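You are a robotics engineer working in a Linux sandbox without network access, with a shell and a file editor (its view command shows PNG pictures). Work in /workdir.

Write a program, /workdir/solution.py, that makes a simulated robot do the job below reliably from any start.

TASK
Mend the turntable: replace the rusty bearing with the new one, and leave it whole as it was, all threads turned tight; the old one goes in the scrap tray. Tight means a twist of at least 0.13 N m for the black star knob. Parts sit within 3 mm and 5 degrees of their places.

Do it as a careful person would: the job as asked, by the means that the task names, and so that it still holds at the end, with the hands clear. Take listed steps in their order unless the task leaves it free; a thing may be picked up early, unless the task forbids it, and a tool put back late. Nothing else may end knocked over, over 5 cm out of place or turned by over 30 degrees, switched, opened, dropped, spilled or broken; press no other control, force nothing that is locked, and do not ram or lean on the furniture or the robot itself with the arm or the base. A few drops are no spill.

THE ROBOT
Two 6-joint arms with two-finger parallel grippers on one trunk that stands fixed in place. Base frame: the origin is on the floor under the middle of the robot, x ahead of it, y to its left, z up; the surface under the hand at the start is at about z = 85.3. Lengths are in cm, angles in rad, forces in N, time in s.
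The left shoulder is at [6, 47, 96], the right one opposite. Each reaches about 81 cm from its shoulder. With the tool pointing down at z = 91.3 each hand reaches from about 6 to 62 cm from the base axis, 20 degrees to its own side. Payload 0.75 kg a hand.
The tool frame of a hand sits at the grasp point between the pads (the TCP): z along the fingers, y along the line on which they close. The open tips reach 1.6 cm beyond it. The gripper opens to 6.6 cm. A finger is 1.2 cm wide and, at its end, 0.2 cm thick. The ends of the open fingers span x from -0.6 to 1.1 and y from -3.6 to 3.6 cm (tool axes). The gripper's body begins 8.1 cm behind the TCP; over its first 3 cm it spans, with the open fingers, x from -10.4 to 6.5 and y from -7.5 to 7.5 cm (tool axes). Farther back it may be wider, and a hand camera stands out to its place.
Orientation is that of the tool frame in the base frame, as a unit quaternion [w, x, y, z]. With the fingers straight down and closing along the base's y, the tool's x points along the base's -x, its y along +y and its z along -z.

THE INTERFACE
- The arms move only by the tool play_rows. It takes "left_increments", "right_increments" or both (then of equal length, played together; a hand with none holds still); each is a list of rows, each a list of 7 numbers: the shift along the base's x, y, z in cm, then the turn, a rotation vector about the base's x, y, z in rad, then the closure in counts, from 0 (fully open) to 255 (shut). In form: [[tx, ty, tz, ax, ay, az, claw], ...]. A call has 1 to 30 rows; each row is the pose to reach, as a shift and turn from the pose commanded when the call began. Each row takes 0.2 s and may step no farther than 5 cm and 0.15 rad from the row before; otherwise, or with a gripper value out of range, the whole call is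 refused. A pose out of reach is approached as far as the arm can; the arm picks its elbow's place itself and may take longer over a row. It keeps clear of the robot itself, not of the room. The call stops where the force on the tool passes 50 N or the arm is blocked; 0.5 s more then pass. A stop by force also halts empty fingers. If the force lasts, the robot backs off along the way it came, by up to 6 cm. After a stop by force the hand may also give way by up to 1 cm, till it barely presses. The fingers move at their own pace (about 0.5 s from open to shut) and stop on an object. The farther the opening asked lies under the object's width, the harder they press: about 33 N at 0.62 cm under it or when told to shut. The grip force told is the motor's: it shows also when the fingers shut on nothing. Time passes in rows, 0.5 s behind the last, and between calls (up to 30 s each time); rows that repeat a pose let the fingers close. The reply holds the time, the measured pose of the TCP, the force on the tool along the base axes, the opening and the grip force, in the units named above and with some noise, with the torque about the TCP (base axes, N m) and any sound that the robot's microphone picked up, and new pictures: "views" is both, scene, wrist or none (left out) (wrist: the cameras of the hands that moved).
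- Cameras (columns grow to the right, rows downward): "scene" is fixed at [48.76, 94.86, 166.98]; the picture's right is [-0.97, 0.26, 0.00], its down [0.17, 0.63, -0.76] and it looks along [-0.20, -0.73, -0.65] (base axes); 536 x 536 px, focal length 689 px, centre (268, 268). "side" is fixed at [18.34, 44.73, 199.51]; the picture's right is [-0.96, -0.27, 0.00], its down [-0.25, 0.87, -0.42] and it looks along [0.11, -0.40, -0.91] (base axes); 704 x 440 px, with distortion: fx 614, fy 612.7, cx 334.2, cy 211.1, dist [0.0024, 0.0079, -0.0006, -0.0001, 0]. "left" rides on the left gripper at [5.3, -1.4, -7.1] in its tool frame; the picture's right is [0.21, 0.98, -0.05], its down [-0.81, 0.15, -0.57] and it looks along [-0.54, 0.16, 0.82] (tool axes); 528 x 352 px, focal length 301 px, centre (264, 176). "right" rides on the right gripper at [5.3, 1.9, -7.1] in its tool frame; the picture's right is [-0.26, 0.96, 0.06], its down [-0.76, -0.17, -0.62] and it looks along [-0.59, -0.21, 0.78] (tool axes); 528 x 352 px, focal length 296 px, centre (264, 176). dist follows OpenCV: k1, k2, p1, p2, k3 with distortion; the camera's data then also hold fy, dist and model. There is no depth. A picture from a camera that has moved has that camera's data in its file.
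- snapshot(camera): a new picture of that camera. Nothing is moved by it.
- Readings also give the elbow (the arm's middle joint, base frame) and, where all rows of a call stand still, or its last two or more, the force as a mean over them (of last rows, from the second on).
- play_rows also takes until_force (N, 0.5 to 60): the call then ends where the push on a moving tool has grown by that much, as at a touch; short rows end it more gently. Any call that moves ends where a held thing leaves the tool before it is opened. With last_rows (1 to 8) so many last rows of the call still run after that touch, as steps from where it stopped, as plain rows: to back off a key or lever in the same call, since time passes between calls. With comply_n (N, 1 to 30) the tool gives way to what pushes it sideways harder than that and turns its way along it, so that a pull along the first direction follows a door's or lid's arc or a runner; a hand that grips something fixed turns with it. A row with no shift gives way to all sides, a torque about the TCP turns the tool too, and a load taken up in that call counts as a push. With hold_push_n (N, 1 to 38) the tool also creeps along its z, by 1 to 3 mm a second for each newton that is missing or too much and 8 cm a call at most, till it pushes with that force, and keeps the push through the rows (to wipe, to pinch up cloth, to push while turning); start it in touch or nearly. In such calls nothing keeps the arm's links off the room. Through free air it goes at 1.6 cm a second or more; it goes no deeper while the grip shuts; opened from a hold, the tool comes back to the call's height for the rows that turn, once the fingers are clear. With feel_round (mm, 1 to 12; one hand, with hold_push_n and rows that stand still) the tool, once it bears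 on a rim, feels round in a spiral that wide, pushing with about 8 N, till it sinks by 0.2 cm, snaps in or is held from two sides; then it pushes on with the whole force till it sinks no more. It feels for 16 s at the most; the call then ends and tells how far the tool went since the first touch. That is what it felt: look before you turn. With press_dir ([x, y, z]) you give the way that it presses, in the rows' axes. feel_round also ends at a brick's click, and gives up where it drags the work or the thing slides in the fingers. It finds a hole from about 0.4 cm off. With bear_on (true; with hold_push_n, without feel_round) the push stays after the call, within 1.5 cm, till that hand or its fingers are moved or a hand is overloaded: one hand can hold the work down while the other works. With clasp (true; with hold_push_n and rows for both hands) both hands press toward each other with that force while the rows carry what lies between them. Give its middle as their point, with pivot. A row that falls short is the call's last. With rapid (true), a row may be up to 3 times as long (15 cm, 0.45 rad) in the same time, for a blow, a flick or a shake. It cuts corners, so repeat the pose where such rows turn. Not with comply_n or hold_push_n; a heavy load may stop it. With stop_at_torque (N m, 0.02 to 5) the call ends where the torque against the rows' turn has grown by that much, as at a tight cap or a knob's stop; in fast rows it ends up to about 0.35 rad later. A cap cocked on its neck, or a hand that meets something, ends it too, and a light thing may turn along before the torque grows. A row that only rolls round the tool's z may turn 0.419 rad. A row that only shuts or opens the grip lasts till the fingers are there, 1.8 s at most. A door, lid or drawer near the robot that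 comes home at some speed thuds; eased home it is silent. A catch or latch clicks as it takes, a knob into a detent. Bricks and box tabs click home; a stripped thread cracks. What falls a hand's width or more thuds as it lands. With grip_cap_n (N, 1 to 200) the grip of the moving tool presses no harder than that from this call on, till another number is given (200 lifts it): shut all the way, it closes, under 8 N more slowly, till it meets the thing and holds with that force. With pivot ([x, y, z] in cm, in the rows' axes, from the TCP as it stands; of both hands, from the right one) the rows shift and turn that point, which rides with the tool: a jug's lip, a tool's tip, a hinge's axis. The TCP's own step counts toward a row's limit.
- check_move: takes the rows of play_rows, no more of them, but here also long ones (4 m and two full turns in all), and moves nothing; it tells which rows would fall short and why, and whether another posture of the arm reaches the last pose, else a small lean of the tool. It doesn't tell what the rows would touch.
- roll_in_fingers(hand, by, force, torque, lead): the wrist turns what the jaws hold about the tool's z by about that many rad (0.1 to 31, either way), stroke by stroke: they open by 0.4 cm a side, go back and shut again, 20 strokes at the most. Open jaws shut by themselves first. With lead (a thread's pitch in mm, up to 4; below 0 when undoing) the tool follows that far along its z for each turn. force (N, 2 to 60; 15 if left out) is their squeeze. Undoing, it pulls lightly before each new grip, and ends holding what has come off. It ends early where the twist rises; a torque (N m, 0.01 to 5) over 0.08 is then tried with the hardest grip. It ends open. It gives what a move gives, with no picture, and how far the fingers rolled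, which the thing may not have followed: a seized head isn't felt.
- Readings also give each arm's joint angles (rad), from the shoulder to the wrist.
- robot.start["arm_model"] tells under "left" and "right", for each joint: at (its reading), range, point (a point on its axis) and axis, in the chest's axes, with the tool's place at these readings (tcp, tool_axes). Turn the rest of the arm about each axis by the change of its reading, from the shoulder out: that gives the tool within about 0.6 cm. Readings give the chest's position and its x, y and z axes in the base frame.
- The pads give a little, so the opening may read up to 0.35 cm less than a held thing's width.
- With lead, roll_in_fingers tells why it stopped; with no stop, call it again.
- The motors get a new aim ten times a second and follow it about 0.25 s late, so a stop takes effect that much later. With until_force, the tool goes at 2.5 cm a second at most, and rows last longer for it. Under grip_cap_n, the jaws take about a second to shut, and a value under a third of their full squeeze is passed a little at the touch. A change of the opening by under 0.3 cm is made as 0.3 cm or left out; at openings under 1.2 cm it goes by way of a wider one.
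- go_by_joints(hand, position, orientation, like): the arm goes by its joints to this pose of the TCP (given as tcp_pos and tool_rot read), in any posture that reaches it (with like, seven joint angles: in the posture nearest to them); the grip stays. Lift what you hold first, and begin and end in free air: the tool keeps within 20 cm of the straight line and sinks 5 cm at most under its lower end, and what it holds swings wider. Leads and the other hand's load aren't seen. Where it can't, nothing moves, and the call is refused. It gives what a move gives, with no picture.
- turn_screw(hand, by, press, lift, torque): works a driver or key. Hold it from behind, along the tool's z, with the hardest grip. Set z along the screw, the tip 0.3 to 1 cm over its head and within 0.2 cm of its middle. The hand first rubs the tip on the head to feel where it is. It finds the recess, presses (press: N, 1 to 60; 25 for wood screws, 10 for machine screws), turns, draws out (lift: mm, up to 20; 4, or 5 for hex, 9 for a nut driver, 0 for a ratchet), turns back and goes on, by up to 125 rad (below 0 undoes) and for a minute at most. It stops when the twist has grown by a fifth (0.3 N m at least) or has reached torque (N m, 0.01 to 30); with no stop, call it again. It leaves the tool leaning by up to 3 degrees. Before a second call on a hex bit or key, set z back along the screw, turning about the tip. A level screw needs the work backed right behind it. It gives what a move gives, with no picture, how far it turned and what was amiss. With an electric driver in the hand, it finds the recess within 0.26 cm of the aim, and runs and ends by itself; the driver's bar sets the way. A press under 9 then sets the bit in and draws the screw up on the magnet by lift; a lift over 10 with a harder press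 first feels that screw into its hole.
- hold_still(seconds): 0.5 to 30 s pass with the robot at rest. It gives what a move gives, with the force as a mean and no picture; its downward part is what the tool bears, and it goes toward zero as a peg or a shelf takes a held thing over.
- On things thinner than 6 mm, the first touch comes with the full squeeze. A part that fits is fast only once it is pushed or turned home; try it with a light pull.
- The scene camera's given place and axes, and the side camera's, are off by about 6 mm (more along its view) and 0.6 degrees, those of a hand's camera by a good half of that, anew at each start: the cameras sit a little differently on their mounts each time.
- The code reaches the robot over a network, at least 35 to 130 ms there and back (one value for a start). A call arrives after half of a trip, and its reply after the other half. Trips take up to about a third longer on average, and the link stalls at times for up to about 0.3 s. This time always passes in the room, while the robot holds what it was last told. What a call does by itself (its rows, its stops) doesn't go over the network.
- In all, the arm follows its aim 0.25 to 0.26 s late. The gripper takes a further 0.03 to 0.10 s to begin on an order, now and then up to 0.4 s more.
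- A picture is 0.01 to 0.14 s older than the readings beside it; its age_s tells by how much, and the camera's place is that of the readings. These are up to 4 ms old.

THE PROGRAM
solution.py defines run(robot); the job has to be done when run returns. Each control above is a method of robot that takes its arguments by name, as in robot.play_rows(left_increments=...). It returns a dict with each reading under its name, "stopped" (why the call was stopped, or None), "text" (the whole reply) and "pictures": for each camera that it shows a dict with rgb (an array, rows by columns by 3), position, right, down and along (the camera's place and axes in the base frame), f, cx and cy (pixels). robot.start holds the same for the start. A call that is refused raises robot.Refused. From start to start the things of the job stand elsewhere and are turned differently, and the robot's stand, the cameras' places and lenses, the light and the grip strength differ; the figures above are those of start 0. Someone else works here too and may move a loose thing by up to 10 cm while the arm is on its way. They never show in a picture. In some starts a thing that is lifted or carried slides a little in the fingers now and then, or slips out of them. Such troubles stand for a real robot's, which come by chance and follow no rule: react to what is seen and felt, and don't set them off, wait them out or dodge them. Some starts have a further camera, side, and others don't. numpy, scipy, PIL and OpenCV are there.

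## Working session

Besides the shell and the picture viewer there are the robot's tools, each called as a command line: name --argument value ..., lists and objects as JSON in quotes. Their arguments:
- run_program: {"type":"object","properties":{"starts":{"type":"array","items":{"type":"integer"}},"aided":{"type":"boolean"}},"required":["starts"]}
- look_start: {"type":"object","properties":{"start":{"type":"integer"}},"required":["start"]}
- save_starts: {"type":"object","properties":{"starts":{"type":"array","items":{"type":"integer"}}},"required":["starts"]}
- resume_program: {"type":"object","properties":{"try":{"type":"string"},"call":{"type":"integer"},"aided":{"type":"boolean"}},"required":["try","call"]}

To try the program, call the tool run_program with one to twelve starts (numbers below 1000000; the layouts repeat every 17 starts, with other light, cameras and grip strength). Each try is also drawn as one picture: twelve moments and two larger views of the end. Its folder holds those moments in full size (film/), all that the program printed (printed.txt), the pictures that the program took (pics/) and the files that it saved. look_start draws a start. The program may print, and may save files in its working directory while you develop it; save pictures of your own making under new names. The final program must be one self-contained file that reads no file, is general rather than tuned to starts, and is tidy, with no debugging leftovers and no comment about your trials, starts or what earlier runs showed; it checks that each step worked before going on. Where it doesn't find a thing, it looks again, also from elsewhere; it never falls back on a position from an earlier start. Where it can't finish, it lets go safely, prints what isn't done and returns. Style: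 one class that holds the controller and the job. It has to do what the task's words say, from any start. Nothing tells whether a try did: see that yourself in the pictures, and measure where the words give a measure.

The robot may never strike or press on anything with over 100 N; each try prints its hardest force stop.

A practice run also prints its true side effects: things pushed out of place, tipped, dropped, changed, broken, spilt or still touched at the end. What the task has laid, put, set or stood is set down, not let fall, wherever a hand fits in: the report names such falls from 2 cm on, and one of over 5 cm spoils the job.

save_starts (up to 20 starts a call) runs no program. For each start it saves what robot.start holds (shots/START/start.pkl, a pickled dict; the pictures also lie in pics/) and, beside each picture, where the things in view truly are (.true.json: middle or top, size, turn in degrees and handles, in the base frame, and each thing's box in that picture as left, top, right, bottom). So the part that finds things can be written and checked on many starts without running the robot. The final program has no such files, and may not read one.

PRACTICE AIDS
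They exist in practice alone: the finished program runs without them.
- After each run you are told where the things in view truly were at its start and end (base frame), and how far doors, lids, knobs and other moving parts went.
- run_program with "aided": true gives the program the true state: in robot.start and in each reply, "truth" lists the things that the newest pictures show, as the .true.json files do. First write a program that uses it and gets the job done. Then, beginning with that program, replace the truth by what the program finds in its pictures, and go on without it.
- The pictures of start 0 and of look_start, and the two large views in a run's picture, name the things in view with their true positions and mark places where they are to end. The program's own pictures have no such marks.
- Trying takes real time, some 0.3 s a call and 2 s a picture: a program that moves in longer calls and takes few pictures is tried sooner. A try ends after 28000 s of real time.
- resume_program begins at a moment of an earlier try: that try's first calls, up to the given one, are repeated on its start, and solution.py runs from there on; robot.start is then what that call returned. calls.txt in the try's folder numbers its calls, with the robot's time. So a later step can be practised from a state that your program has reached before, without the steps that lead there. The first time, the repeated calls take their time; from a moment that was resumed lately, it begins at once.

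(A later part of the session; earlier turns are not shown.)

```bash
cd /workdir && cat src/m_knob.py src/p_job.py src/z_run.py; cat dev/dbg.py dev/mvlog.py build.py sm.py
```

```text
    # ------------------------------------------------------------ the knob

    def stroke_ends(self):
        """The hand's bearings at the clockwise and the other end of a stroke, and its lean."""
        middle = self.bearing_from("left", self.place("base"))
        lean = self.lean_for("left", self.on_axis(16), middle + STROKE, SHAPES["knob"].lean)
        return middle - STROKE, middle + STROKE, lean

    def knob_bearing(self, wanted):
        """The bearing nearest to the wanted one at which each finger meets two lobes."""
        spin = heading(self.where("knob")[:3, 0])
        return wanted + wrapped(spin - wanted, 2 * np.pi / STAR.lobes)

    def grasp_knob(self, wanted, lean):
        target = self.grip_pose("knob", self.knob_bearing(wanted), lean)
        self.move("left", target, swing=0.13)
        if norm((self.tip("left") - carry(target, TIP)) * [1, 1, 0.45]) > 0.17:
            self.settle("left", target, 0.12)
        self.close_on("left", "knob")

    def turn_knob(self, bearing, **options):
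        """Turn the held knob along its thread till the hand has this bearing."""
        angle = wrapped(bearing - self.bearing_of("left"))
        foot = self.on_axis(self.height_of("knob") + PITCH * angle / (2 * np.pi))
        return self.move("left", self.carry_pose("left", "knob", foot, bearing), touching=True,
                         **options)

    def knob_is_loose(self):
        """Try the held knob with a light pull."""
        seated, height = self.where("left"), self.height_of("knob")
        self.move("left", shifted(seated, 0.5 * UP), touching=True)
        if self.height_of("knob") > height + 0.25:
            return True
        self.move("left", seated, touching=True)
        return False

    def go_to_knob(self, bearing, lean):
        self.watch_spindle()
        self.travel("left", shifted(self.grip_pose("knob", self.knob_bearing(bearing), lean), 3 * UP))
        self.see("knob", HANDS)

    def unscrew_knob(self):
        """Turn the knob off its thread, stroke by stroke, and end holding it."""
        first, last, lean = self.stroke_ends()
        self.go_to_knob(first + 0.35, lean)
        for stroke in range(MOST_STROKES):
            height = self.height_of("knob") + PITCH / 3
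            self.grasp_knob(first + 0.35, lean)
            if stroke == 0:
                with self.base_held():
                    self.turn_knob(self.bearing_of("left") + 0.4, swing=0.05)
            self.turn_knob(last, swing=0.13)
            if height > THREAD_START - 0.25 and self.knob_is_loose():
                return
            self.release("left", "knob", "base", height * UP, KNOB_OPENING)
            if stroke % 3 == 0:
                self.see("knob", ["left"])
        raise Trouble("the knob does not come off")

    def start_knob(self):
        """Set the held knob on the spindle's end and turn it till its thread holds."""
        last, first, _ = self.stroke_ends()
        self.hold_over_spindle("knob", first)
        inside = self.on_axis(THREAD_START - 0.3)
        self.move("left", self.carry_pose("left", "knob", inside, first), step=0.3, touching=True)
        self.arms["left"].load = -2.0
        self.turn_knob(last)
        self.arms["left"].load = 0.0
        if self.knob_is_loose():
            raise Trouble("the knob's thread has not caught")
        self.release("left", "knob", "base", self.height_of("knob") * UP, KNOB_OPENING)

    def running_stroke(self, last):
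        """Turn the held knob briskly. Returns whether it has gone stiff or is nearly home."""
        return (self.turn_knob(last, swing=0.13, stop_at_torque=0.6)
                or self.arms["left"].twist > 0.6 * TIGHT
                or self.height_of("knob") < SHAPES["knob"].seat + 0.17)

    def tightening_stroke(self, last):
        """Turn the held knob slowly, feeling for its twist. Returns whether it has come tight."""
        arm = self.arms["left"]
        for _ in range(6):
            if not self.turn_knob(last, swing=0.045, stop_at_torque=0.25) and arm.twist < TIGHT / 2:
                break
            self.press_base()           # a stop makes both arms slack
            for _ in range(3):
                self.turn_knob(self.bearing_of("left") - 0.07)
                if arm.twist > TIGHT:
                    return True
            if wrapped(self.bearing_of("left") - last) < 0.1:
                break
        return False

    def screw_knob(self, span, stroke):
        """Make clockwise strokes over a span, with a new grip for each, till one reports its end."""
        last, _, lean = self.stroke_ends()
        for count in range(MOST_STROKES):
            if count % 3 == 0:
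                self.see("knob", ["left"])
            height = self.height_of("knob") - PITCH * span / (2 * np.pi)
            self.grasp_knob(last + span - 0.25, lean)
            done = stroke(last)
            self.release("left", "knob", "base", height * UP, KNOB_OPENING)
            if done:
                return
        raise Trouble("the knob does not come tight")

    def tighten_knob(self):
        self.screw_knob(2 * STROKE, self.running_stroke)
        with self.base_held():
            self.screw_knob(STROKE, self.tightening_stroke)
        self.rise("left", 3.5)

    # ------------------------------------------------------------ the job

    def watch_spindle(self):
        """Have the right hand's camera look at the spindle from the side."""
        self.hover("right", self.place("base"), 18, 13, 0.7)

    def calibrate(self, name):
        """Look at the turntable from several sides, which also measures the arms' errors."""
        for hand, *station in [("right", 22, 20, 0.3), ("right", 18, 13, 0.7),
                               ("left", 11, 19, 0, -0.7), ("left", 12, 12, 0.5), ("left", 7, 20, 0.1)]:
            self.hover(hand, self.place(name), *station)
            view = self.look(hand)
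            self.fit(view, [hand])
            self.see_turntable([view])
            self.map_bare_bench(view)
        self.find_knob_spin(view)
        self.fit(view, ["knob"])

    def survey(self, name):
        """Find the tray and the bare stretches of the bench."""
        self.find_tray()
        for point in self.lookouts("left", self.place(name))[:2]:
            self.hover("left", point, 14, 24, 0)
            self.map_bare_bench(self.look("left"))
        for camera in self.fixed_cameras:
            self.map_bare_bench(self.look(camera))

    def take_off(self, name, takers=("left",)):
        """Take a part off the spindle and set it on the bench."""
        if self.bearer(name) == "base":
            if name == "knob":
                self.unscrew_knob()
            else:
                self.grasp_on_spindle(name)
        if self.bearer(name) == "left":
            if self.on_spindle(name):
                with self.base_held() if "bearing" in name else nullcontext():
                    self.slide(name, SPINDLE_END + 0.3)
            self.park("left", name, takers)

    def tray_spot(self):
        """The middle of the tray's floor, and the bearing at which the fingers have most room."""
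        spot = self.tray[:3, 3] + self.place("bench") + TRAY.floor * UP
        radial = self.bearing_from("right", spot)
        return spot, radial + wrapped(heading(self.tray[:3, 1]) - radial, np.pi)

    def scrap(self, name):
        """Pass a part to the right hand by way of the bench, and set it into the tray."""
        if self.bearer(name) == "right":
            self.park("right", name, ["right"])
        self.take_off(name, HANDS)
        self.rest("left")
        self.find_tray()
        spot, bearing = self.tray_spot()
        self.pick_up("right", name, 0.2)
        self.travel("right", self.laying_pose("right", name, spot + 7 * UP, bearing))
        if not self.tray_is_there():
            raise Trouble("the scrap tray is not where it was")
        self.set_down("right", name, spot, bearing, self.arms["right"].width + 1.0)
        self.find_tray()
        self.see(name, ["right"])
        if outside_tray(self.tray, self.place(name)) > -2:
            raise Trouble("the %s is not in the tray" % name)

    def put_on(self, name):
        """Put a part on the spindle and bring it down to its seat."""
        shape, again = SHAPES[name], self.bearer(name) == "base"
        if again:
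            self.grasp_on_spindle(name)
        elif self.bearer(name) == "bench":
            bearing = self.bearing_from("left", self.place("base"))
            self.pick_up("left", name, self.lean_for("left", self.on_axis(HIGH_WAY), bearing, shape.lean))
        if not self.on_spindle(name):
            self.put_on_spindle(name)
        self.slide(name, shape.seat, firmness=12.0 * again)
        self.move("left", self.where("left"), touching=True)
        self.release("left", name, "base", (shape.seat + 0.05) * UP)
        self.rise("left", 3.0)
        self.check_seat(name)

    def screw_on(self, name):
        _, first, lean = self.stroke_ends()
        if self.bearer(name) == "base":
            self.go_to_knob(first - 0.3, lean)
        else:
            if self.bearer(name) == "bench":
                self.pick_up("left", name, lean)
            self.start_knob()
        self.tighten_knob()
        self.check_seat(name)

    def check_seat(self, name):
        self.see(name, HANDS)
        if self.height_of(name) > SHAPES[name].seat + 0.13:
            raise Trouble("the %s is not down on its seat" % name)

    def attempt(self, step, name):
        """Do a step; after a trouble, take it up again from how things then are."""
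        for failures in range(MOST_TRIES):
            try:
                for hand, arm in self.arms.items():
                    if arm.claw and not self.riding_on(hand):
                        arm.load = 0.0
                        self.set_fingers(hand, OPEN_WIDTH)
                for part in ("base", name):
                    if part not in self.known:
                        self.find(part)
                if failures % 2 == 0 and self.bearer(name) == "left" and not self.on_spindle(name):
                    self.park("left", name, ["left"])
                return step(name)
            except Trouble as trouble:
                if failures == MOST_TRIES - 1:
                    raise
                print("Trying again, as %s." % trouble)

    def clear_hands(self):
        """Set down whatever is still held and take both hands away."""
        for hand in HANDS:
            try:
                for name in self.riding_on(hand):
                    if not self.on_spindle(name):
                        self.park(hand, name, [hand])
                        continue
                    if name != "knob":
                        self.slide(name, SHAPES[name].seat)
                    self.release(hand, name, "base", self.height_of(name) * UP)
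                self.rest(hand)
            except Trouble as trouble:
                print("The %s hand could not be taken clear, as %s." % (hand, trouble))

    def run(self):
        for hand in HANDS:
            self.fit(make_view(hand, self.robot.start["pictures"][hand]), [hand])
        steps = ([(self.calibrate, "base", "measure the turntable's %s"),
                  (self.survey, "new bearing", "find the tray and the %s")]
                 + [(self.take_off, name, "take off the %s") for name in STACK[:0:-1]]
                 + [(self.scrap, STACK[0], "put the %s in the scrap tray")]
                 + [(self.put_on, name, "put on the %s") for name in ["new bearing"] + STACK[1:-1]]
                 + [(self.screw_on, "knob", "screw the %s tight")])
        try:
            while steps:
                self.attempt(*steps[0][:2])
                steps.pop(0)
            print("The turntable is mended and the rusty bearing is in the scrap tray.")
        except Trouble as trouble:
            print("Stopped, as %s. Not done: %s."
                  % (trouble, "; ".join(words % name for _, name, words in steps)))
        self.clear_hands()


def run(robot):
    TurntableRepair(robot).run()
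import pickle as _pk, os as _os, traceback as _tb
np.set_printoptions(precision=2,suppress=True,linewidth=200)
_TN={'base':'turntable base','rusty bearing':'rusty bearing','new bearing':'new bearing','copper ring':'copper earth ring','disc':'aluminium turntable disc','cone':'centring cone','collar':'brass collar','knob':'black star knob','tray':'scrap tray'}
_LOGF=open('dbg.txt','w')
def log(*a): print(*[round(float(x),3) if isinstance(x,(float,np.floating)) else x for x in a],file=_LOGF,flush=True)
class _Rob:
    def __init__(s,r,n=0): s._r=r;s.start=r.start;s.Refused=r.Refused;s.n=n;s.T={};s.last=r.start;s.note(r.start);s.calls=[]
    def note(s,o):
        t=o.get('truth')
        if t:
            for x in (t['things'] if isinstance(t,dict) else t): s.T[x['name']]=dict(x,n=s.n)
    def __getattr__(s,name):
        def f(**k):
            o=getattr(s._r,name)(**k);s.n+=1;s.note(o)
            if 'clock' in o: s.last=o
            s.calls.append((s.n,name,k,{a:b for a,b in o.items() if a!='pictures'}))
            ex=[l for l in o['text'].splitlines() if not l.startswith(('left_','right_','chest','clock','taken','stops so','left joints','right joints'))]
            if o.get('stopped') or ex: log('  !!',s.n,name,o.get('stopped'),ex)
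            return o
        return f
class Dbg(TurntableRepair):
    def __init__(s,robot):
        super().__init__(_Rob(robot));_os.makedirs('o',exist_ok=True);s.nfit=0;s.fits=[]
    def tr(s,name):
        t=s.robot.T.get(_TN[name])
        return t and Record(p=np.r_[t['centre'][:2],t['foot_top_z'][0]],c=np.array(t['centre']),yaw=t['yaw'],tilt=t['tilt'],age=s.robot.n-t['n'])
    def save(s,tag):
        _pk.dump((s.robot.n,{k:v for k,v in s.__dict__.items() if k not in('robot','fits')}),open('ck_%d.pkl'%s.robot.n,'wb'));log('== CK',s.robot.n,tag,'t',s.robot.last['clock'])
    @classmethod
    def load(c,robot,f):
        s=c.__new__(c);n,d=_pk.load(open(f,'rb'));s.__dict__.update(d);s.robot=_Rob(robot,n);_os.makedirs('o',exist_ok=True);s.fits=[];return s
    def fit(s,view,names,*a,**k):
        b=s.place(names[-1]).copy();pre=_pk.dumps({k:v for k,v in s.__dict__.items() if k in('state','covariance','frames','arms','known')})
        r=super().fit(view,names,*a,**k);s.nfit+=1;n=names[-1];t=n in _TN and s.tr(n)
        log(' fit',s.nfit,'@%d'%s.robot.n,view.camera,'+'.join(x[:6] for x in names) if len(names)<3 else 'stack',r,s.place(n),'d',s.place(n)-b,'tilt %.1f'%np.degrees(tilt(s.where(n))),*(['T',t.p,t.tilt,'age %d'%t.age] if t else []))
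        im=cv2.resize(view.rgb[...,::-1],None,fx=2,fy=2,interpolation=cv2.INTER_CUBIC)
        for u in s.outline(view,names).pixels: cv2.circle(im,tuple(np.round((u*2+.5)*8).astype(int).tolist()),9,(0,255,0) if r else (0,0,255),-1,cv2.LINE_AA,3)
        cv2.imwrite('o/%03d.jpg'%s.nfit,im)
        post=_pk.dumps({k:v for k,v in s.__dict__.items() if k in('state','frames','arms','known')})
        s.fits.append((s.nfit,names,r,pre,post,{k:v for k,v in view.__dict__.items() if k in('camera','rgb','pose','focal','centre','distortion')}))
        return r
    def attempt(s,step,name):
        key=step.__name__+' '+name;s.done=getattr(s,'done',[])
        if key in s.done: return
        s.save(key)
        if STOP and key==STOP: raise SystemError('stop')
        super().attempt(step,name);s.done.append(key)
    def map_bare_bench(s,v):
        super().map_bare_bench(v);s.nfit+=1
        s.fits.append((s.nfit,['map'],0,*[_pk.dumps({k:x for k,x in s.__dict__.items() if k in('state','frames','arms','known','tray')})]*2,{k:x for k,x in v.__dict__.items() if k in('camera','rgb','pose','focal','centre','distortion')}))
    def spot_tray(s,V):
        r=super().spot_tray(V);t=s.tr('tray');log(' tray',r,s.tray is not None and (s.tray[:2,3],round(np.degrees(heading(s.tray[:3,0])))),t and (t.p,t.yaw));return r
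    def tray_is_there(s):
        r=super().tray_is_there();log(' there',r,s.ev[outside_tray(s.tray,GRID)<-1].clip(max=0).mean(),s.ev[outside_tray(s.tray,GRID)<-1].clip(min=0).mean());return r
    def red_map(s,V):
        s.ev=super().red_map(V);return s.ev
    def free_spot(s,n,h):
        p=super().free_spot(n,h);log(' spot',n,p);return p
    def finish(s):
        _pk.dump(s.robot.calls,open('calls.pkl','wb'));_pk.dump(s.fits,open('fits.pkl','wb'))
CK=None;STOP=None
_print=print
def print(*a,**k):
    _print(*a,**k)
    if 'file' not in k: _print('PRINT',*a,file=_LOGF,flush=True)
def job(s): s.run()
def run(robot):
    s=Dbg.load(robot,'/workdir/runs/'+CK+'.pkl') if CK else Dbg(robot)
    try: job(s)
    except SystemError: pass
    except Exception: print(_tb.format_exc()[-700:])
    s.finish()
_mv=Dbg.move
def mv(s,hand,*t,**k):
    r=_mv(s,hand,*t,**k);H=s.riding_on(hand);az=s.bearing_from(hand,s.tip(hand));B=np.array([level(az),level(az+np.pi/2),UP]);e=B@(s.tip(hand)-carry(t[-1],TIP))
    if k.get('touching') and H:
        n=H[0];a,b=s.tr(n),s.tr('base')
        log('T%d'%s.robot.n,n[:6],'z %.2f'%s.height_of(n),'L %.1f'%s.arms[hand].load,len(t),e,np.round(B[:2]@s.where(n)[:3,2]*1e3),*([a.p[2],a.tilt,b.p,b.yaw] if a and b else []),*(['tw %.2f lag %.3f w %.2f'%(s.arms[hand].twist,difference(t[-1],s.where(hand))[5],s.arms[hand].width),a and a.yaw] if n=='knob' else []))
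    elif norm(e)>.7: log('OFF%d'%s.robot.n,hand,e,s.arms[hand].angles)
    return r
Dbg.move=mv
import glob,sys
s=''.join(open(f).read() for f in sorted(glob.glob('/workdir/src/*.py')))
for f in sys.argv[1:]: s+='\n\n'+open(f).read()
open('/workdir/solution.py','w').write(s);compile(s,'solution.py','exec');print(len(s.splitlines()),'lines')
import sys,glob,re
# short summary of runs: sm.py 017
for d in sorted(glob.glob('/workdir/runs/%s*'%sys.argv[1])):
    try: L=open(d+'/dbg.txt').read().splitlines()
    except Exception: print(d[14:],open(d+'/printed.txt').read()[:600]);continue
    print('##',d[14:],' '.join('%s:%s'%(l.split()[2],l.split()[4][:4]) for l in L if l.startswith('== CK')))
    bad=[l.split()[1]+':'+l.split()[3][0]+':'+l.split()[4] for l in L if re.match(r' fit \d+ @\d+ \w+ [a-z+ ]+ 0 ',l)]
    if bad: print('  failed fits',len(bad),' '.join(bad[:14]))
    for l in [l for l in L if l.startswith(('PRINT','OFF')) or l.startswith('  !!') and 'torque' not in l][:int(sys.argv[2]) if len(sys.argv)>2 else 8]: print('  ',l[:150])
    p=open(d+'/printed.txt').read()
    if 'Traceback' in p and 'SystemError: stop' not in p: print(p[-500:])
```

```bash
cd /workdir && python3 build.py dev/dbg.py dev/mvlog.py && df -h . | tail -1 && du -sh runs
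```

```text
1655 lines
/dev/vda        252G  4.1G   78G   5% /
2.7G	runs
```

run_program --starts '[24,25,30,31,23,26,28,29,32,33]' --aided true

```text
start 24: the program ran to its end; ended at 1180 s after 639 calls; force stops 0; side effects: none; picture: runs/023_start24/film.png
truly, at the start (base frame, cm): turntable base middle [45.4, 13.5, 91.7], turned -95.0 degrees; new bearing middle [42.1, 36.7, 85.8], turned 1.0 degrees; aluminium turntable disc middle [45.4, 13.5, 92.3], turned -95.0 degrees; centring cone middle [45.4, 13.5, 94.7], turned -95.0 degrees; brass collar middle [45.4, 13.5, 96.5], turned -95.0 degrees; black star knob middle [45.4, 13.5, 98.8], turned 147.0 degrees; scrap top [40.0, -7.4, 85.4], turned -90.0 degrees; scrap tray middle [40.0, -7.4, 86.3], turned -90.0 degrees; second bench drawer middle [38.3, -10.6, 71.1], slid to 5.07 (shut 0.0, open 36.0)
truly, at the end (base frame, cm): turntable base middle [46.3, 13.4, 91.7], turned -93.0 degrees; new bearing middle [46.2, 13.4, 88.8], turned -24.0 degrees; aluminium turntable disc middle [46.2, 13.4, 92.3], turned -93.0 degrees; centring cone middle [46.2, 13.4, 94.7], turned -91.0 degrees; brass collar middle [46.3, 13.4, 96.5], turned -93.0 degrees; black star knob middle [46.3, 13.4, 98.7], turned -5.0 degrees; rusty bearing middle [40.4, -7.0, 86.2], turned -166.0 degrees; scrap top [40.0, -7.4, 85.4], turned -90.0 degrees; blue leg of the angle gauge middle [66.5, -37.8, 86.3], turned to 0.0 degrees (shut 0.0, open 180.0); angle gauge middle [66.2, -37.9, 86.1], turned -81.0 degrees; scrap tray middle [40.0, -7.4, 86.3], turned -90.0 degrees; first bench drawer middle [47.9, 38.2, 71.1], slid to 0.0 (shut 0.0, open 36.0); chipping hammer middle [68.2, -47.9, 86.2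], turned -1.0 degrees; rusty pry bar middle [76.8, 52.1, 89.5], turned -75.0 degrees
truly, parts that move: second bench drawer slides from 0 (shut) to 360 (open) mm: 50.7 at the start, 50.7 to 50.7 on the way, 50.7 at the end; first bench drawer slides from 0 (shut) to 360 (open) mm: 0 at the start, 0 to 0 on the way, 0 at the end; blue leg of the angle gauge turns from 0 (shut) to 180 (open) degrees: 0 at the start, 0 to 0 on the way, 0 at the end; third bench drawer slides from 0 (shut) to 360 (open) mm: 0 at the start, 0 to 0 on the way, 0 at the end
The turntable is mended and the rusty bearing is in the scrap tray.

start 25: the program ran to its end; ended at 1176 s after 668 calls; force stops 0; side effects: none; picture: runs/023_start25/film.png
truly, at the start (base frame, cm): turntable base middle [47.3, 8.8, 90.9], turned -88.0 degrees; new bearing middle [41.3, 26.0, 85.1], turned -45.0 degrees; aluminium turntable disc middle [47.3, 8.8, 91.4], turned -88.0 degrees; centring cone middle [47.3, 8.8, 93.8], turned -88.0 degrees; brass collar middle [47.3, 8.8, 95.6], turned -88.0 degrees; black star knob middle [47.3, 8.8, 97.7], turned -88.0 degrees; scrap top [41.3, -10.0, 84.7], turned -88.0 degrees; scrap tray middle [41.3, -10.0, 85.7], turned -88.0 degrees
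truly, at the end (base frame, cm): turntable base middle [48.0, 8.8, 90.9], turned -88.0 degrees; new bearing middle [48.0, 8.8, 88.0], turned -67.0 degrees; aluminium turntable disc middle [48.0, 8.7, 91.4], turned -87.0 degrees; centring cone middle [48.0, 8.8, 93.8], turned -90.0 degrees; brass collar middle [48.0, 8.8, 95.6], turned -87.0 degrees; black star knob middle [48.0, 8.8, 97.7], turned -39.0 degrees; rusty bearing middle [41.4, -10.1, 85.5], turned -157.0 degrees; scrap top [41.2, -10.1, 84.7], turned -88.0 degrees; scrap tray middle [41.2, -10.1, 85.7], turned -88.0 degrees; blue leg of the angle gauge middle [69.6, -35.9, 85.5], turned to 0.0 degrees (shut 0.0, open 180.0); angle gauge middle [69.3, -35.8, 85.3], turned -95.0 degrees; rusty pry bar middle [73.4, 51.2, 88.8], turned -68.0 degrees
truly, parts that move: first bench drawer slides from 0 (shut) to 360 (open) mm: 0 at the start, 0 to 0 on the way, 0 at the end; second bench drawer slides from 0 (shut) to 360 (open) mm: 0 at the start, 0 to 0 on the way, 0 at the end; blue leg of the angle gauge turns from 0 (shut) to 180 (open) degrees: 0 at the start, 0 to 0 on the way, 0 at the end
Trying again, as the new bearing has slipped out of the fingers.
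The turntable is mended and the rusty bearing is in the scrap tray.

start 30: the program ran to its end; ended at 1140 s after 654 calls; force stops 0; side effects: none; picture: runs/023_start30/film.png
truly, at the start (base frame, cm): turntable base middle [47.9, 14.1, 92.5], turned -93.0 degrees; new bearing middle [41.8, 32.4, 86.2], turned 74.0 degrees; aluminium turntable disc middle [47.9, 14.1, 93.1], turned -93.0 degrees; centring cone middle [47.9, 14.1, 95.7], turned -93.0 degrees; brass collar middle [47.9, 14.1, 97.6], turned -93.0 degrees; black star knob middle [47.9, 14.1, 100.1], turned 126.0 degrees; scrap top [48.8, -14.0, 85.7], turned -110.0 degrees; scrap tray middle [48.8, -14.0, 86.7], turned -110.0 degrees; second bench drawer middle [42.5, -10.2, 71.4], slid to 4.39 (shut 0.0, open 36.0)
truly, at the end (base frame, cm): turntable base middle [47.8, 14.4, 92.5], turned -93.0 degrees; aluminium turntable disc middle [47.8, 14.4, 93.1], turned -90.0 degrees; centring cone middle [47.8, 14.4, 95.7], turned -91.0 degrees; brass collar middle [47.8, 14.4, 97.6], turned -87.0 degrees; black star knob middle [47.8, 14.4, 99.9], turned -35.0 degrees; rusty bearing middle [49.8, -14.4, 86.6], turned -175.0 degrees; scrap top [51.0, -14.3, 85.7], turned -116.0 degrees; scrap tray middle [51.0, -14.3, 86.7], turned -116.0 degrees; blue leg of the angle gauge middle [63.7, -34.8, 86.6], turned to 0.0 degrees (shut 0.0, open 180.0); angle gauge middle [63.5, -34.9, 86.4], turned -80.0 degrees; first bench drawer middle [49.3, 38.9, 71.4], slid to 0.0 (shut 0.0, open 36.0); tacked tee joint middle [46.7, -69.1, 89.7], turned -85.0 degrees; pen cap middle [75.5, 23.8, 89.4], turned 89.0 degrees; steel rule middle [70.2, -20.4, 85.4], turned -164.0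 degrees
truly, parts that move: second bench drawer slides from 0 (shut) to 360 (open) mm: 43.9 at the start, 43.9 to 43.9 on the way, 43.9 at the end; blue leg of the angle gauge turns from 0 (shut) to 180 (open) degrees: 0 at the start, 0 to 0 on the way, 0 at the end; first bench drawer slides from 0 (shut) to 360 (open) mm: 0 at the start, 0 to 0 on the way, 0 at the end
Trying again, as the rusty bearing has slipped out of the fingers.
Trying again, as the disc has slipped out of the fingers.
Trying again, as the collar is not where it was.
The turntable is mended and the rusty bearing is in the scrap tray.

start 31: the program ran to its end; ended at 1057 s after 576 calls; force stops 0; side effects: none; picture: runs/023_start31/film.png
truly, at the start (base frame, cm): turntable base middle [40.8, 16.0, 92.2], turned -88.0 degrees; new bearing middle [37.1, 33.2, 86.4], turned 81.0 degrees; aluminium turntable disc middle [40.8, 16.0, 92.8], turned -88.0 degrees; centring cone middle [40.8, 16.0, 95.2], turned -88.0 degrees; brass collar middle [40.8, 16.0, 96.9], turned -88.0 degrees; black star knob middle [40.8, 16.0, 99.1], turned -88.0 degrees; scrap top [44.6, -9.2, 86.0], turned -106.0 degrees; scrap tray middle [44.6, -9.2, 87.0], turned -106.0 degrees; second bench drawer middle [41.7, -8.6, 71.6], slid to 0.0 (shut 0.0, open 36.0)
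truly, at the end (base frame, cm): turntable base middle [41.8, 15.7, 92.2], turned -84.0 degrees; new bearing middle [41.8, 15.8, 89.3], turned 63.0 degrees; copper earth ring middle [41.9, 15.7, 90.8], turned -86.0 degrees; aluminium turntable disc middle [41.8, 15.7, 92.8], turned -85.0 degrees; centring cone middle [41.8, 15.7, 95.2], turned -85.0 degrees; brass collar middle [41.8, 15.7, 96.9], turned -85.0 degrees; black star knob middle [41.8, 15.7, 99.1], turned -34.0 degrees; rusty bearing middle [45.1, -8.9, 86.8], turned -177.0 degrees; scrap top [44.6, -9.2, 86.0], turned -106.0 degrees; pen cap middle [67.4, 26.5, 89.8], turned 90.0 degrees; rusty pry bar middle [67.1, 58.2, 90.0], turned -68.0 degrees; first bench drawer middle [40.2, 40.8, 71.6], slid to 0.0 (shut 0.0, open 36.0); scrap tray middle [44.6, -9.2, 87.0], turned -106.0 degrees; chipping hammer middle [68.9, -43.9, 86.8], turned 0.0 degrees; blue leg of the angle gauge middle [68.1, -31.2, 86.7], turned to 0.0 degrees (shut 0.0, open 180.0); angle gauge middle [67.8, -31.2, 86.6], turned -74.0 degrees
truly, parts that move: second bench drawer slides from 0 (shut) to 360 (open) mm: 0 at the start, 0 to 0 on the way, 0 at the end; first bench drawer slides from 0 (shut) to 360 (open) mm: 0 at the start, 0 to 0 on the way, 0 at the end; blue leg of the angle gauge turns from 0 (shut) to 180 (open) degrees: 0 at the start, 0 to 0 on the way, 0 at the end
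The turntable is mended and the rusty bearing is in the scrap tray.

start 23: the program ran to its end; ended at 973 s after 561 calls; force stops 0; side effects: none; picture: runs/023_start23/film.png
truly, at the start (base frame, cm): turntable base middle [40.5, 10.3, 91.4], turned -91.0 degrees; new bearing middle [33.8, 36.9, 85.5], turned 160.0 degrees; aluminium turntable disc middle [40.5, 10.3, 92.0], turned -91.0 degrees; centring cone middle [40.5, 10.3, 94.4], turned -91.0 degrees; brass collar middle [40.5, 10.3, 96.2], turned -91.0 degrees; black star knob middle [40.5, 10.3, 98.5], turned 79.0 degrees; scrap top [36.6, -15.1, 85.1], turned -63.0 degrees; scrap tray middle [36.6, -15.1, 86.0], turned -63.0 degrees; second bench drawer middle [35.5, -14.2, 70.7], slid to 4.62 (shut 0.0, open 36.0); first bench drawer middle [37.4, 35.2, 70.7], slid to 3.85 (shut 0.0, open 36.0); pen cap middle [67.5, 19.5, 89.0], turned 87.0 degrees
truly, at the end (base frame, cm): turntable base middle [41.2, 11.2, 91.4], turned -80.0 degrees; new bearing middle [41.2, 11.2, 88.5], turned 126.0 degrees; copper earth ring middle [41.2, 11.2, 90.0], turned -95.0 degrees; aluminium turntable disc middle [41.2, 11.1, 92.0], turned -94.0 degrees; centring cone middle [41.2, 11.2, 94.4], turned -93.0 degrees; brass collar middle [41.2, 11.2, 96.2], turned -94.0 degrees; black star knob middle [41.2, 11.2, 98.3], turned -47.0 degrees; rusty bearing middle [37.0, -14.7, 85.9], turned -141.0 degrees; scrap top [36.6, -15.1, 85.1], turned -63.0 degrees; scrap tray middle [36.6, -15.1, 86.0], turned -63.0 degrees; blue leg of the angle gauge middle [63.1, -41.0, 85.9], turned to 0.0 degrees (shut 0.0, open 180.0); angle gauge middle [62.9, -41.1, 85.7], turned -59.0 degrees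; steel rule middle [63.0, -26.4, 84.7], turned -168.0 degrees; first bench drawer middle [37.4, 35.2, 70.7], slid to 3.85 (shut 0.0, open 36.0); rusty pry bar middle [69.0, 51.1, 89.1], turned -71.0 degrees; pen cap middle [67.5, 19.5, 89.0], turned 87.0 degrees
truly, parts that move: second bench drawer slides from 0 (shut) to 360 (open) mm: 46.2 at the start, 46.2 to 46.2 on the way, 46.2 at the end; first bench drawer slides from 0 (shut) to 360 (open) mm: 38.5 at the start, 38.5 to 38.5 on the way, 38.5 at the end; blue leg of the angle gauge turns from 0 (shut) to 180 (open) degrees: 0 at the start, 0 to 0 on the way, 0 at the end
The turntable is mended and the rusty bearing is in the scrap tray.

start 26: the program ran to its end; ended at 1207 s after 661 calls; force stops 0; side effects: none; picture: runs/023_start26/film.png
truly, at the start (base frame, cm): turntable base middle [43.7, 6.1, 91.8], turned -94.0 degrees; new bearing middle [42.8, 19.2, 85.6], turned -100.0 degrees; aluminium turntable disc middle [43.7, 6.1, 92.4], turned -94.0 degrees; centring cone middle [43.7, 6.1, 95.0], turned -94.0 degrees; brass collar middle [43.7, 6.1, 96.9], turned -94.0 degrees; black star knob middle [43.7, 6.1, 99.3], turned -64.0 degrees; scrap top [36.9, -19.8, 85.1], turned -91.0 degrees; scrap tray middle [36.9, -19.8, 86.1], turned -91.0 degrees
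truly, at the end (base frame, cm): turntable base middle [45.7, 6.1, 91.8], turned 131.0 degrees; new bearing middle [45.7, 6.1, 88.7], turned 122.0 degrees; aluminium turntable disc middle [45.7, 6.1, 92.4], turned -159.0 degrees; centring cone middle [45.7, 6.1, 95.0], turned -159.0 degrees; brass collar middle [45.7, 6.0, 96.9], turned -159.0 degrees; black star knob middle [45.7, 6.1, 99.2], turned -104.0 degrees; rusty bearing middle [37.4, -19.9, 86.0], turned -159.0 degrees; scrap top [36.9, -19.8, 85.1], turned -90.0 degrees; scrap tray middle [36.9, -19.8, 86.1], turned -90.0 degrees; blue leg of the angle gauge middle [63.4, -47.1, 86.0], turned to 0.0 degrees (shut 0.0, open 180.0); angle gauge middle [63.2, -47.1, 85.8], turned -83.0 degrees; first bench drawer middle [45.6, 30.8, 70.8], slid to 0.0 (shut 0.0, open 36.0); steel rule middle [67.3, -25.4, 84.8], turned 161.0 degrees; chipping hammer middle [65.7, -56.4, 86.0], turned -6.0 degrees; rusty pry bar middle [74.2, 45.4, 89.2], turned -74.0 degrees; second bench drawer middle [42.2, -18.5, 70.8], slid to 0.0 (shut 0.0, open 36.0)
truly, parts that move: first bench drawer slides from 0 (shut) to 360 (open) mm: 0 at the start, 0 to 0 on the way, 0 at the end; second bench drawer slides from 0 (shut) to 360 (open) mm: 0 at the start, 0 to 0 on the way, 0 at the end; blue leg of the angle gauge turns from 0 (shut) to 180 (open) degrees: 0 at the start, 0 to 0 on the way, 0 at the end; third bench drawer slides from 0 (shut) to 360 (open) mm: 0 at the start, 0 to 0 on the way, 0 at the end; electrode holder lever turns from 0 (shut) to 17 (open) degrees: -0 at the start, -0 to -0 on the way, -0 at the end
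Trying again, as the rusty bearing is not where it was.
The turntable is mended and the rusty bearing is in the scrap tray.

start 28: the program ran to its end; ended at 1049 s after 568 calls; force stops 0; side effects: none; picture: runs/023_start28/film.png
truly, at the start (base frame, cm): turntable base middle [45.7, 7.5, 91.4], turned -85.0 degrees; new bearing middle [37.4, 28.5, 85.3], turned -91.0 degrees; aluminium turntable disc middle [45.7, 7.5, 92.0], turned -85.0 degrees; centring cone middle [45.7, 7.5, 94.5], turned -85.0 degrees; brass collar middle [45.7, 7.5, 96.3], turned -85.0 degrees; black star knob middle [45.7, 7.5, 98.6], turned 87.0 degrees; scrap top [51.5, -20.7, 84.9], turned -95.0 degrees; scrap tray middle [51.5, -20.7, 85.9], turned -95.0 degrees
truly, at the end (base frame, cm): turntable base middle [46.9, 8.1, 91.4], turned -138.0 degrees; new bearing middle [46.9, 8.1, 88.4], turned -157.0 degrees; copper earth ring middle [46.9, 8.0, 90.0], turned -137.0 degrees; aluminium turntable disc middle [46.9, 8.0, 92.0], turned -137.0 degrees; centring cone middle [46.9, 8.0, 94.5], turned -137.0 degrees; brass collar middle [46.9, 8.1, 96.3], turned -140.0 degrees; black star knob middle [46.9, 8.1, 98.5], turned -37.0 degrees; rusty bearing middle [51.8, -20.5, 85.7], turned -153.0 degrees; scrap top [51.5, -20.7, 84.9], turned -95.0 degrees; scrap tray middle [51.5, -20.7, 85.9], turned -95.0 degrees; first bench drawer middle [43.6, 32.2, 70.6], slid to 0.0 (shut 0.0, open 36.0); rusty pry bar middle [69.4, 51.3, 89.1], turned -65.0 degrees; loose paper sheet middle [71.9, 44.1, 84.6], its own corners [[57.4, 55.0, 84.6], [66.5, 26.7, 84.6], [86.5, 33.2, 84.6], [77.4, 61.4, 84.6]], 100% lying open; pen cap middle [71.9, 19.7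, 88.9], turned 92.0 degrees; second bench drawer middle [41.9, -17.6, 70.6], slid to 6.33 (shut 0.0, open 36.0); part-used welding rod middle [76.1, 31.0, 84.7], turned -162.0 degrees
truly, parts that move: first bench drawer slides from 0 (shut) to 360 (open) mm: 0 at the start, 0 to 0 on the way, 0 at the end; second bench drawer slides from 0 (shut) to 360 (open) mm: 63.3 at the start, 63.3 to 63.3 on the way, 63.3 at the end; blue leg of the angle gauge turns from 0 (shut) to 180 (open) degrees: 0 at the start, 0 to 0 on the way, 0 at the end
The turntable is mended and the rusty bearing is in the scrap tray.

start 29: the program ran to its end; ended at 1182 s after 648 calls; force stops 0; side effects: none; picture: runs/023_start29/film.png
truly, at the start (base frame, cm): turntable base middle [43.2, 13.2, 91.9], turned -89.0 degrees; new bearing middle [35.5, 30.5, 86.2], turned 126.0 degrees; aluminium turntable disc middle [43.2, 13.2, 92.5], turned -89.0 degrees; centring cone middle [43.2, 13.2, 94.8], turned -89.0 degrees; brass collar middle [43.2, 13.2, 96.5], turned -89.0 degrees; black star knob middle [43.2, 13.2, 98.6], turned -89.0 degrees; scrap top [37.1, -13.9, 85.8], turned -91.0 degrees; tacked tee joint middle [48.3, -69.8, 90.2], turned -81.0 degrees; scrap tray middle [37.1, -13.9, 86.7], turned -91.0 degrees
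truly, at the end (base frame, cm): turntable base middle [43.6, 13.8, 91.9], turned -86.0 degrees; new bearing middle [43.6, 13.8, 89.1], turned 123.0 degrees; copper earth ring middle [43.6, 13.8, 90.5], turned -86.0 degrees; aluminium turntable disc middle [43.6, 13.8, 92.5], turned -86.0 degrees; centring cone middle [43.6, 13.8, 94.8], turned -86.0 degrees; brass collar middle [43.6, 13.8, 96.5], turned -86.0 degrees; black star knob middle [43.6, 13.8, 98.6], turned -56.0 degrees; rusty bearing middle [37.4, -13.7, 86.6], turned -176.0 degrees; scrap tray middle [37.2, -13.8, 86.7], turned -91.0 degrees; blue leg of the angle gauge middle [64.4, -33.1, 86.6], turned to 0.0 degrees (shut 0.0, open 180.0); angle gauge middle [64.2, -33.0, 86.4], turned -115.0 degrees; first bench drawer middle [42.7, 38.0, 71.5], slid to 0.0 (shut 0.0, open 36.0); rusty pry bar middle [69.8, 55.3, 89.9], turned -69.0 degrees; pen cap middle [70.0, 23.6, 89.7], turned 88.0 degrees; chipping hammer middle [71.0, -46.9, 86.7], turned -1.0 degrees; loose paper sheet middle [71.8, 47.9, 85.5], its own corners [[58.1, 59.8, 85.5], [65.2, 31.0, 85.5], [85.6, 36.1, 85.4], [78.4, 64.9, 85.5]], 100% lying open
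truly, parts that move: first bench drawer slides from 0 (shut) to 360 (open) mm: 0 at the start, 0 to 0 on the way, 0 at the end; second bench drawer slides from 0 (shut) to 360 (open) mm: 0 at the start, 0 to 0 on the way, 0 at the end; blue leg of the angle gauge turns from 0 (shut) to 180 (open) degrees: 0 at the start, 0 to 0 on the way, 0 at the end
Trying again, as the rusty bearing has slid in the fingers.
The turntable is mended and the rusty bearing is in the scrap tray.

start 32: the program ran to its end; ended at 1064 s after 596 calls; force stops 0; side effects: none; picture: runs/023_start32/film.png
truly, at the start (base frame, cm): turntable base middle [45.5, 7.1, 92.3], turned -88.0 degrees; new bearing middle [42.4, 25.5, 86.7], turned -79.0 degrees; aluminium turntable disc middle [45.5, 7.1, 92.9], turned -88.0 degrees; centring cone middle [45.5, 7.1, 95.1], turned -88.0 degrees; brass collar middle [45.5, 7.1, 96.8], turned -88.0 degrees; black star knob middle [45.5, 7.1, 98.9], turned -88.0 degrees; scrap top [40.7, -9.1, 86.3], turned -110.0 degrees; scrap tray middle [40.7, -9.1, 87.3], turned -110.0 degrees
truly, at the end (base frame, cm): turntable base middle [45.6, 7.7, 92.3], turned -89.0 degrees; new bearing middle [45.6, 7.7, 89.5], turned -94.0 degrees; copper earth ring middle [45.6, 7.8, 91.0], turned -91.0 degrees; aluminium turntable disc middle [45.6, 7.7, 92.9], turned -89.0 degrees; centring cone middle [45.6, 7.7, 95.1], turned -91.0 degrees; brass collar middle [45.6, 7.7, 96.8], turned -90.0 degrees; black star knob middle [45.6, 7.7, 98.9], turned 150.0 degrees; rusty bearing middle [41.1, -8.9, 87.1], turned 174.0 degrees; scrap top [40.9, -9.1, 86.3], turned -111.0 degrees; scrap tray middle [40.9, -9.1, 87.3],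 turned -111.0 degrees; first bench drawer middle [45.0, 31.9, 72.0], slid to 0.0 (shut 0.0, open 36.0); rusty pry bar middle [72.0, 49.2, 90.5], turned -68.0 degrees; blue leg of the angle gauge middle [73.7, -39.7, 87.1], turned to 0.0 degrees (shut 0.0, open 180.0); angle gauge middle [73.4, -39.7, 86.9], turned -82.0 degrees; loose paper sheet middle [74.1, 41.8, 86.0], its own corners [[60.3, 53.7, 86.0], [67.6, 24.9, 86.0], [87.9, 30.0, 86.0], [80.7, 58.8, 86.1]], 100% lying open; pen cap middle [72.2, 17.4, 90.4], turned 88.0 degrees
truly, parts that move: first bench drawer slides from 0 (shut) to 360 (open) mm: 0 at the start, 0 to 0 on the way, 0 at the end; second bench drawer slides from 0 (shut) to 360 (open) mm: 0 at the start, 0 to 0 on the way, 0 at the end; blue leg of the angle gauge turns from 0 (shut) to 180 (open) degrees: 0 at the start, 0 to 0 on the way, 0 at the end
The turntable is mended and the rusty bearing is in the scrap tray.

start 33: the program ran to its end; ended at 1068 s after 595 calls; force stops 0; side effects: none; picture: runs/023_start33/film.png
truly, at the start (base frame, cm): turntable base middle [38.9, 15.0, 92.6], turned -93.0 degrees; new bearing middle [34.9, 31.1, 86.4], turned 51.0 degrees; aluminium turntable disc middle [38.9, 15.0, 93.2], turned -93.0 degrees; centring cone middle [38.9, 15.0, 95.7], turned -93.0 degrees; brass collar middle [38.9, 15.0, 97.6], turned -93.0 degrees; black star knob middle [38.9, 15.0, 100.1], turned -62.0 degrees; scrap top [38.7, -18.1, 86.0], turned -72.0 degrees; tacked tee joint middle [38.2, -67.4, 90.2], turned -85.0 degrees; steel welding plate middle [38.8, -76.1, 86.7], turned -93.0 degrees; chipping hammer middle [62.4, -46.9, 86.9], turned -5.0 degrees; scrap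 tray middle [38.7, -18.1, 86.9], turned -72.0 degrees; pen cap middle [66.3, 23.4, 89.8], turned 84.0 degrees; blue leg of the angle gauge middle [59.8, -37.3, 86.8], turned to 0.0 degrees (shut 0.0, open 180.0); angle gauge middle [59.6, -37.3, 86.6], turned -90.0 degrees; first bench drawer middle [40.2, 39.8, 71.6], slid to 0.0 (shut 0.0, open 36.0)
truly, at the end (base frame, cm): turntable base middle [39.1, 15.1, 92.6], turned -93.0 degrees; new bearing middle [39.1, 15.1, 89.6], turned 33.0 degrees; copper earth ring middle [39.1, 15.1, 91.1], turned -90.0 degrees; aluminium turntable disc middle [39.1, 15.0, 93.2], turned -88.0 degrees; centring cone middle [39.1, 15.0, 95.7], turned -88.0 degrees; brass collar middle [39.1, 15.0, 97.6], turned -91.0 degrees; black star knob middle [39.1, 15.1, 99.9], turned 10.0 degrees; rusty bearing middle [38.9, -18.0, 86.8], turned -145.0 degrees; scrap top [38.7, -18.1, 86.0], turned -72.0 degrees; scrap tray middle [38.7, -18.1, 86.9], turned -72.0 degrees; blue leg of the angle gauge middle [59.8, -37.3, 86.8], turned to 0.0 degrees (shut 0.0, open 180.0); angle gauge middle [59.6, -37.3, 86.6], turned -90.0 degrees; chipping hammer middle [62.4, -46.9, 86.9], turned -5.0 degrees; pen cap middle [66.3, 23.4, 89.8], turned 84.0 degrees; rusty pry bar middle [68.3, 55.1, 90.0], turned -73.0 degrees; tacked tee joint middle [38.2, -67.4, 90.2], turned -85.0 degrees
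truly, parts that move: blue leg of the angle gauge turns from 0 (shut) to 180 (open) degrees: 0 at the start, 0 to 0 on the way, 0 at the end; first bench drawer slides from 0 (shut) to 360 (open) mm: 0 at the start, 0 to 0 on the way, 0 at the end; second bench drawer slides from 0 (shut) to 360 (open) mm: 0 at the start, 0 to 0 on the way, 0 at the end
Trying again, as the scrap tray is not where it was.
The turntable is mended and the rusty bearing is in the scrap tray.
```

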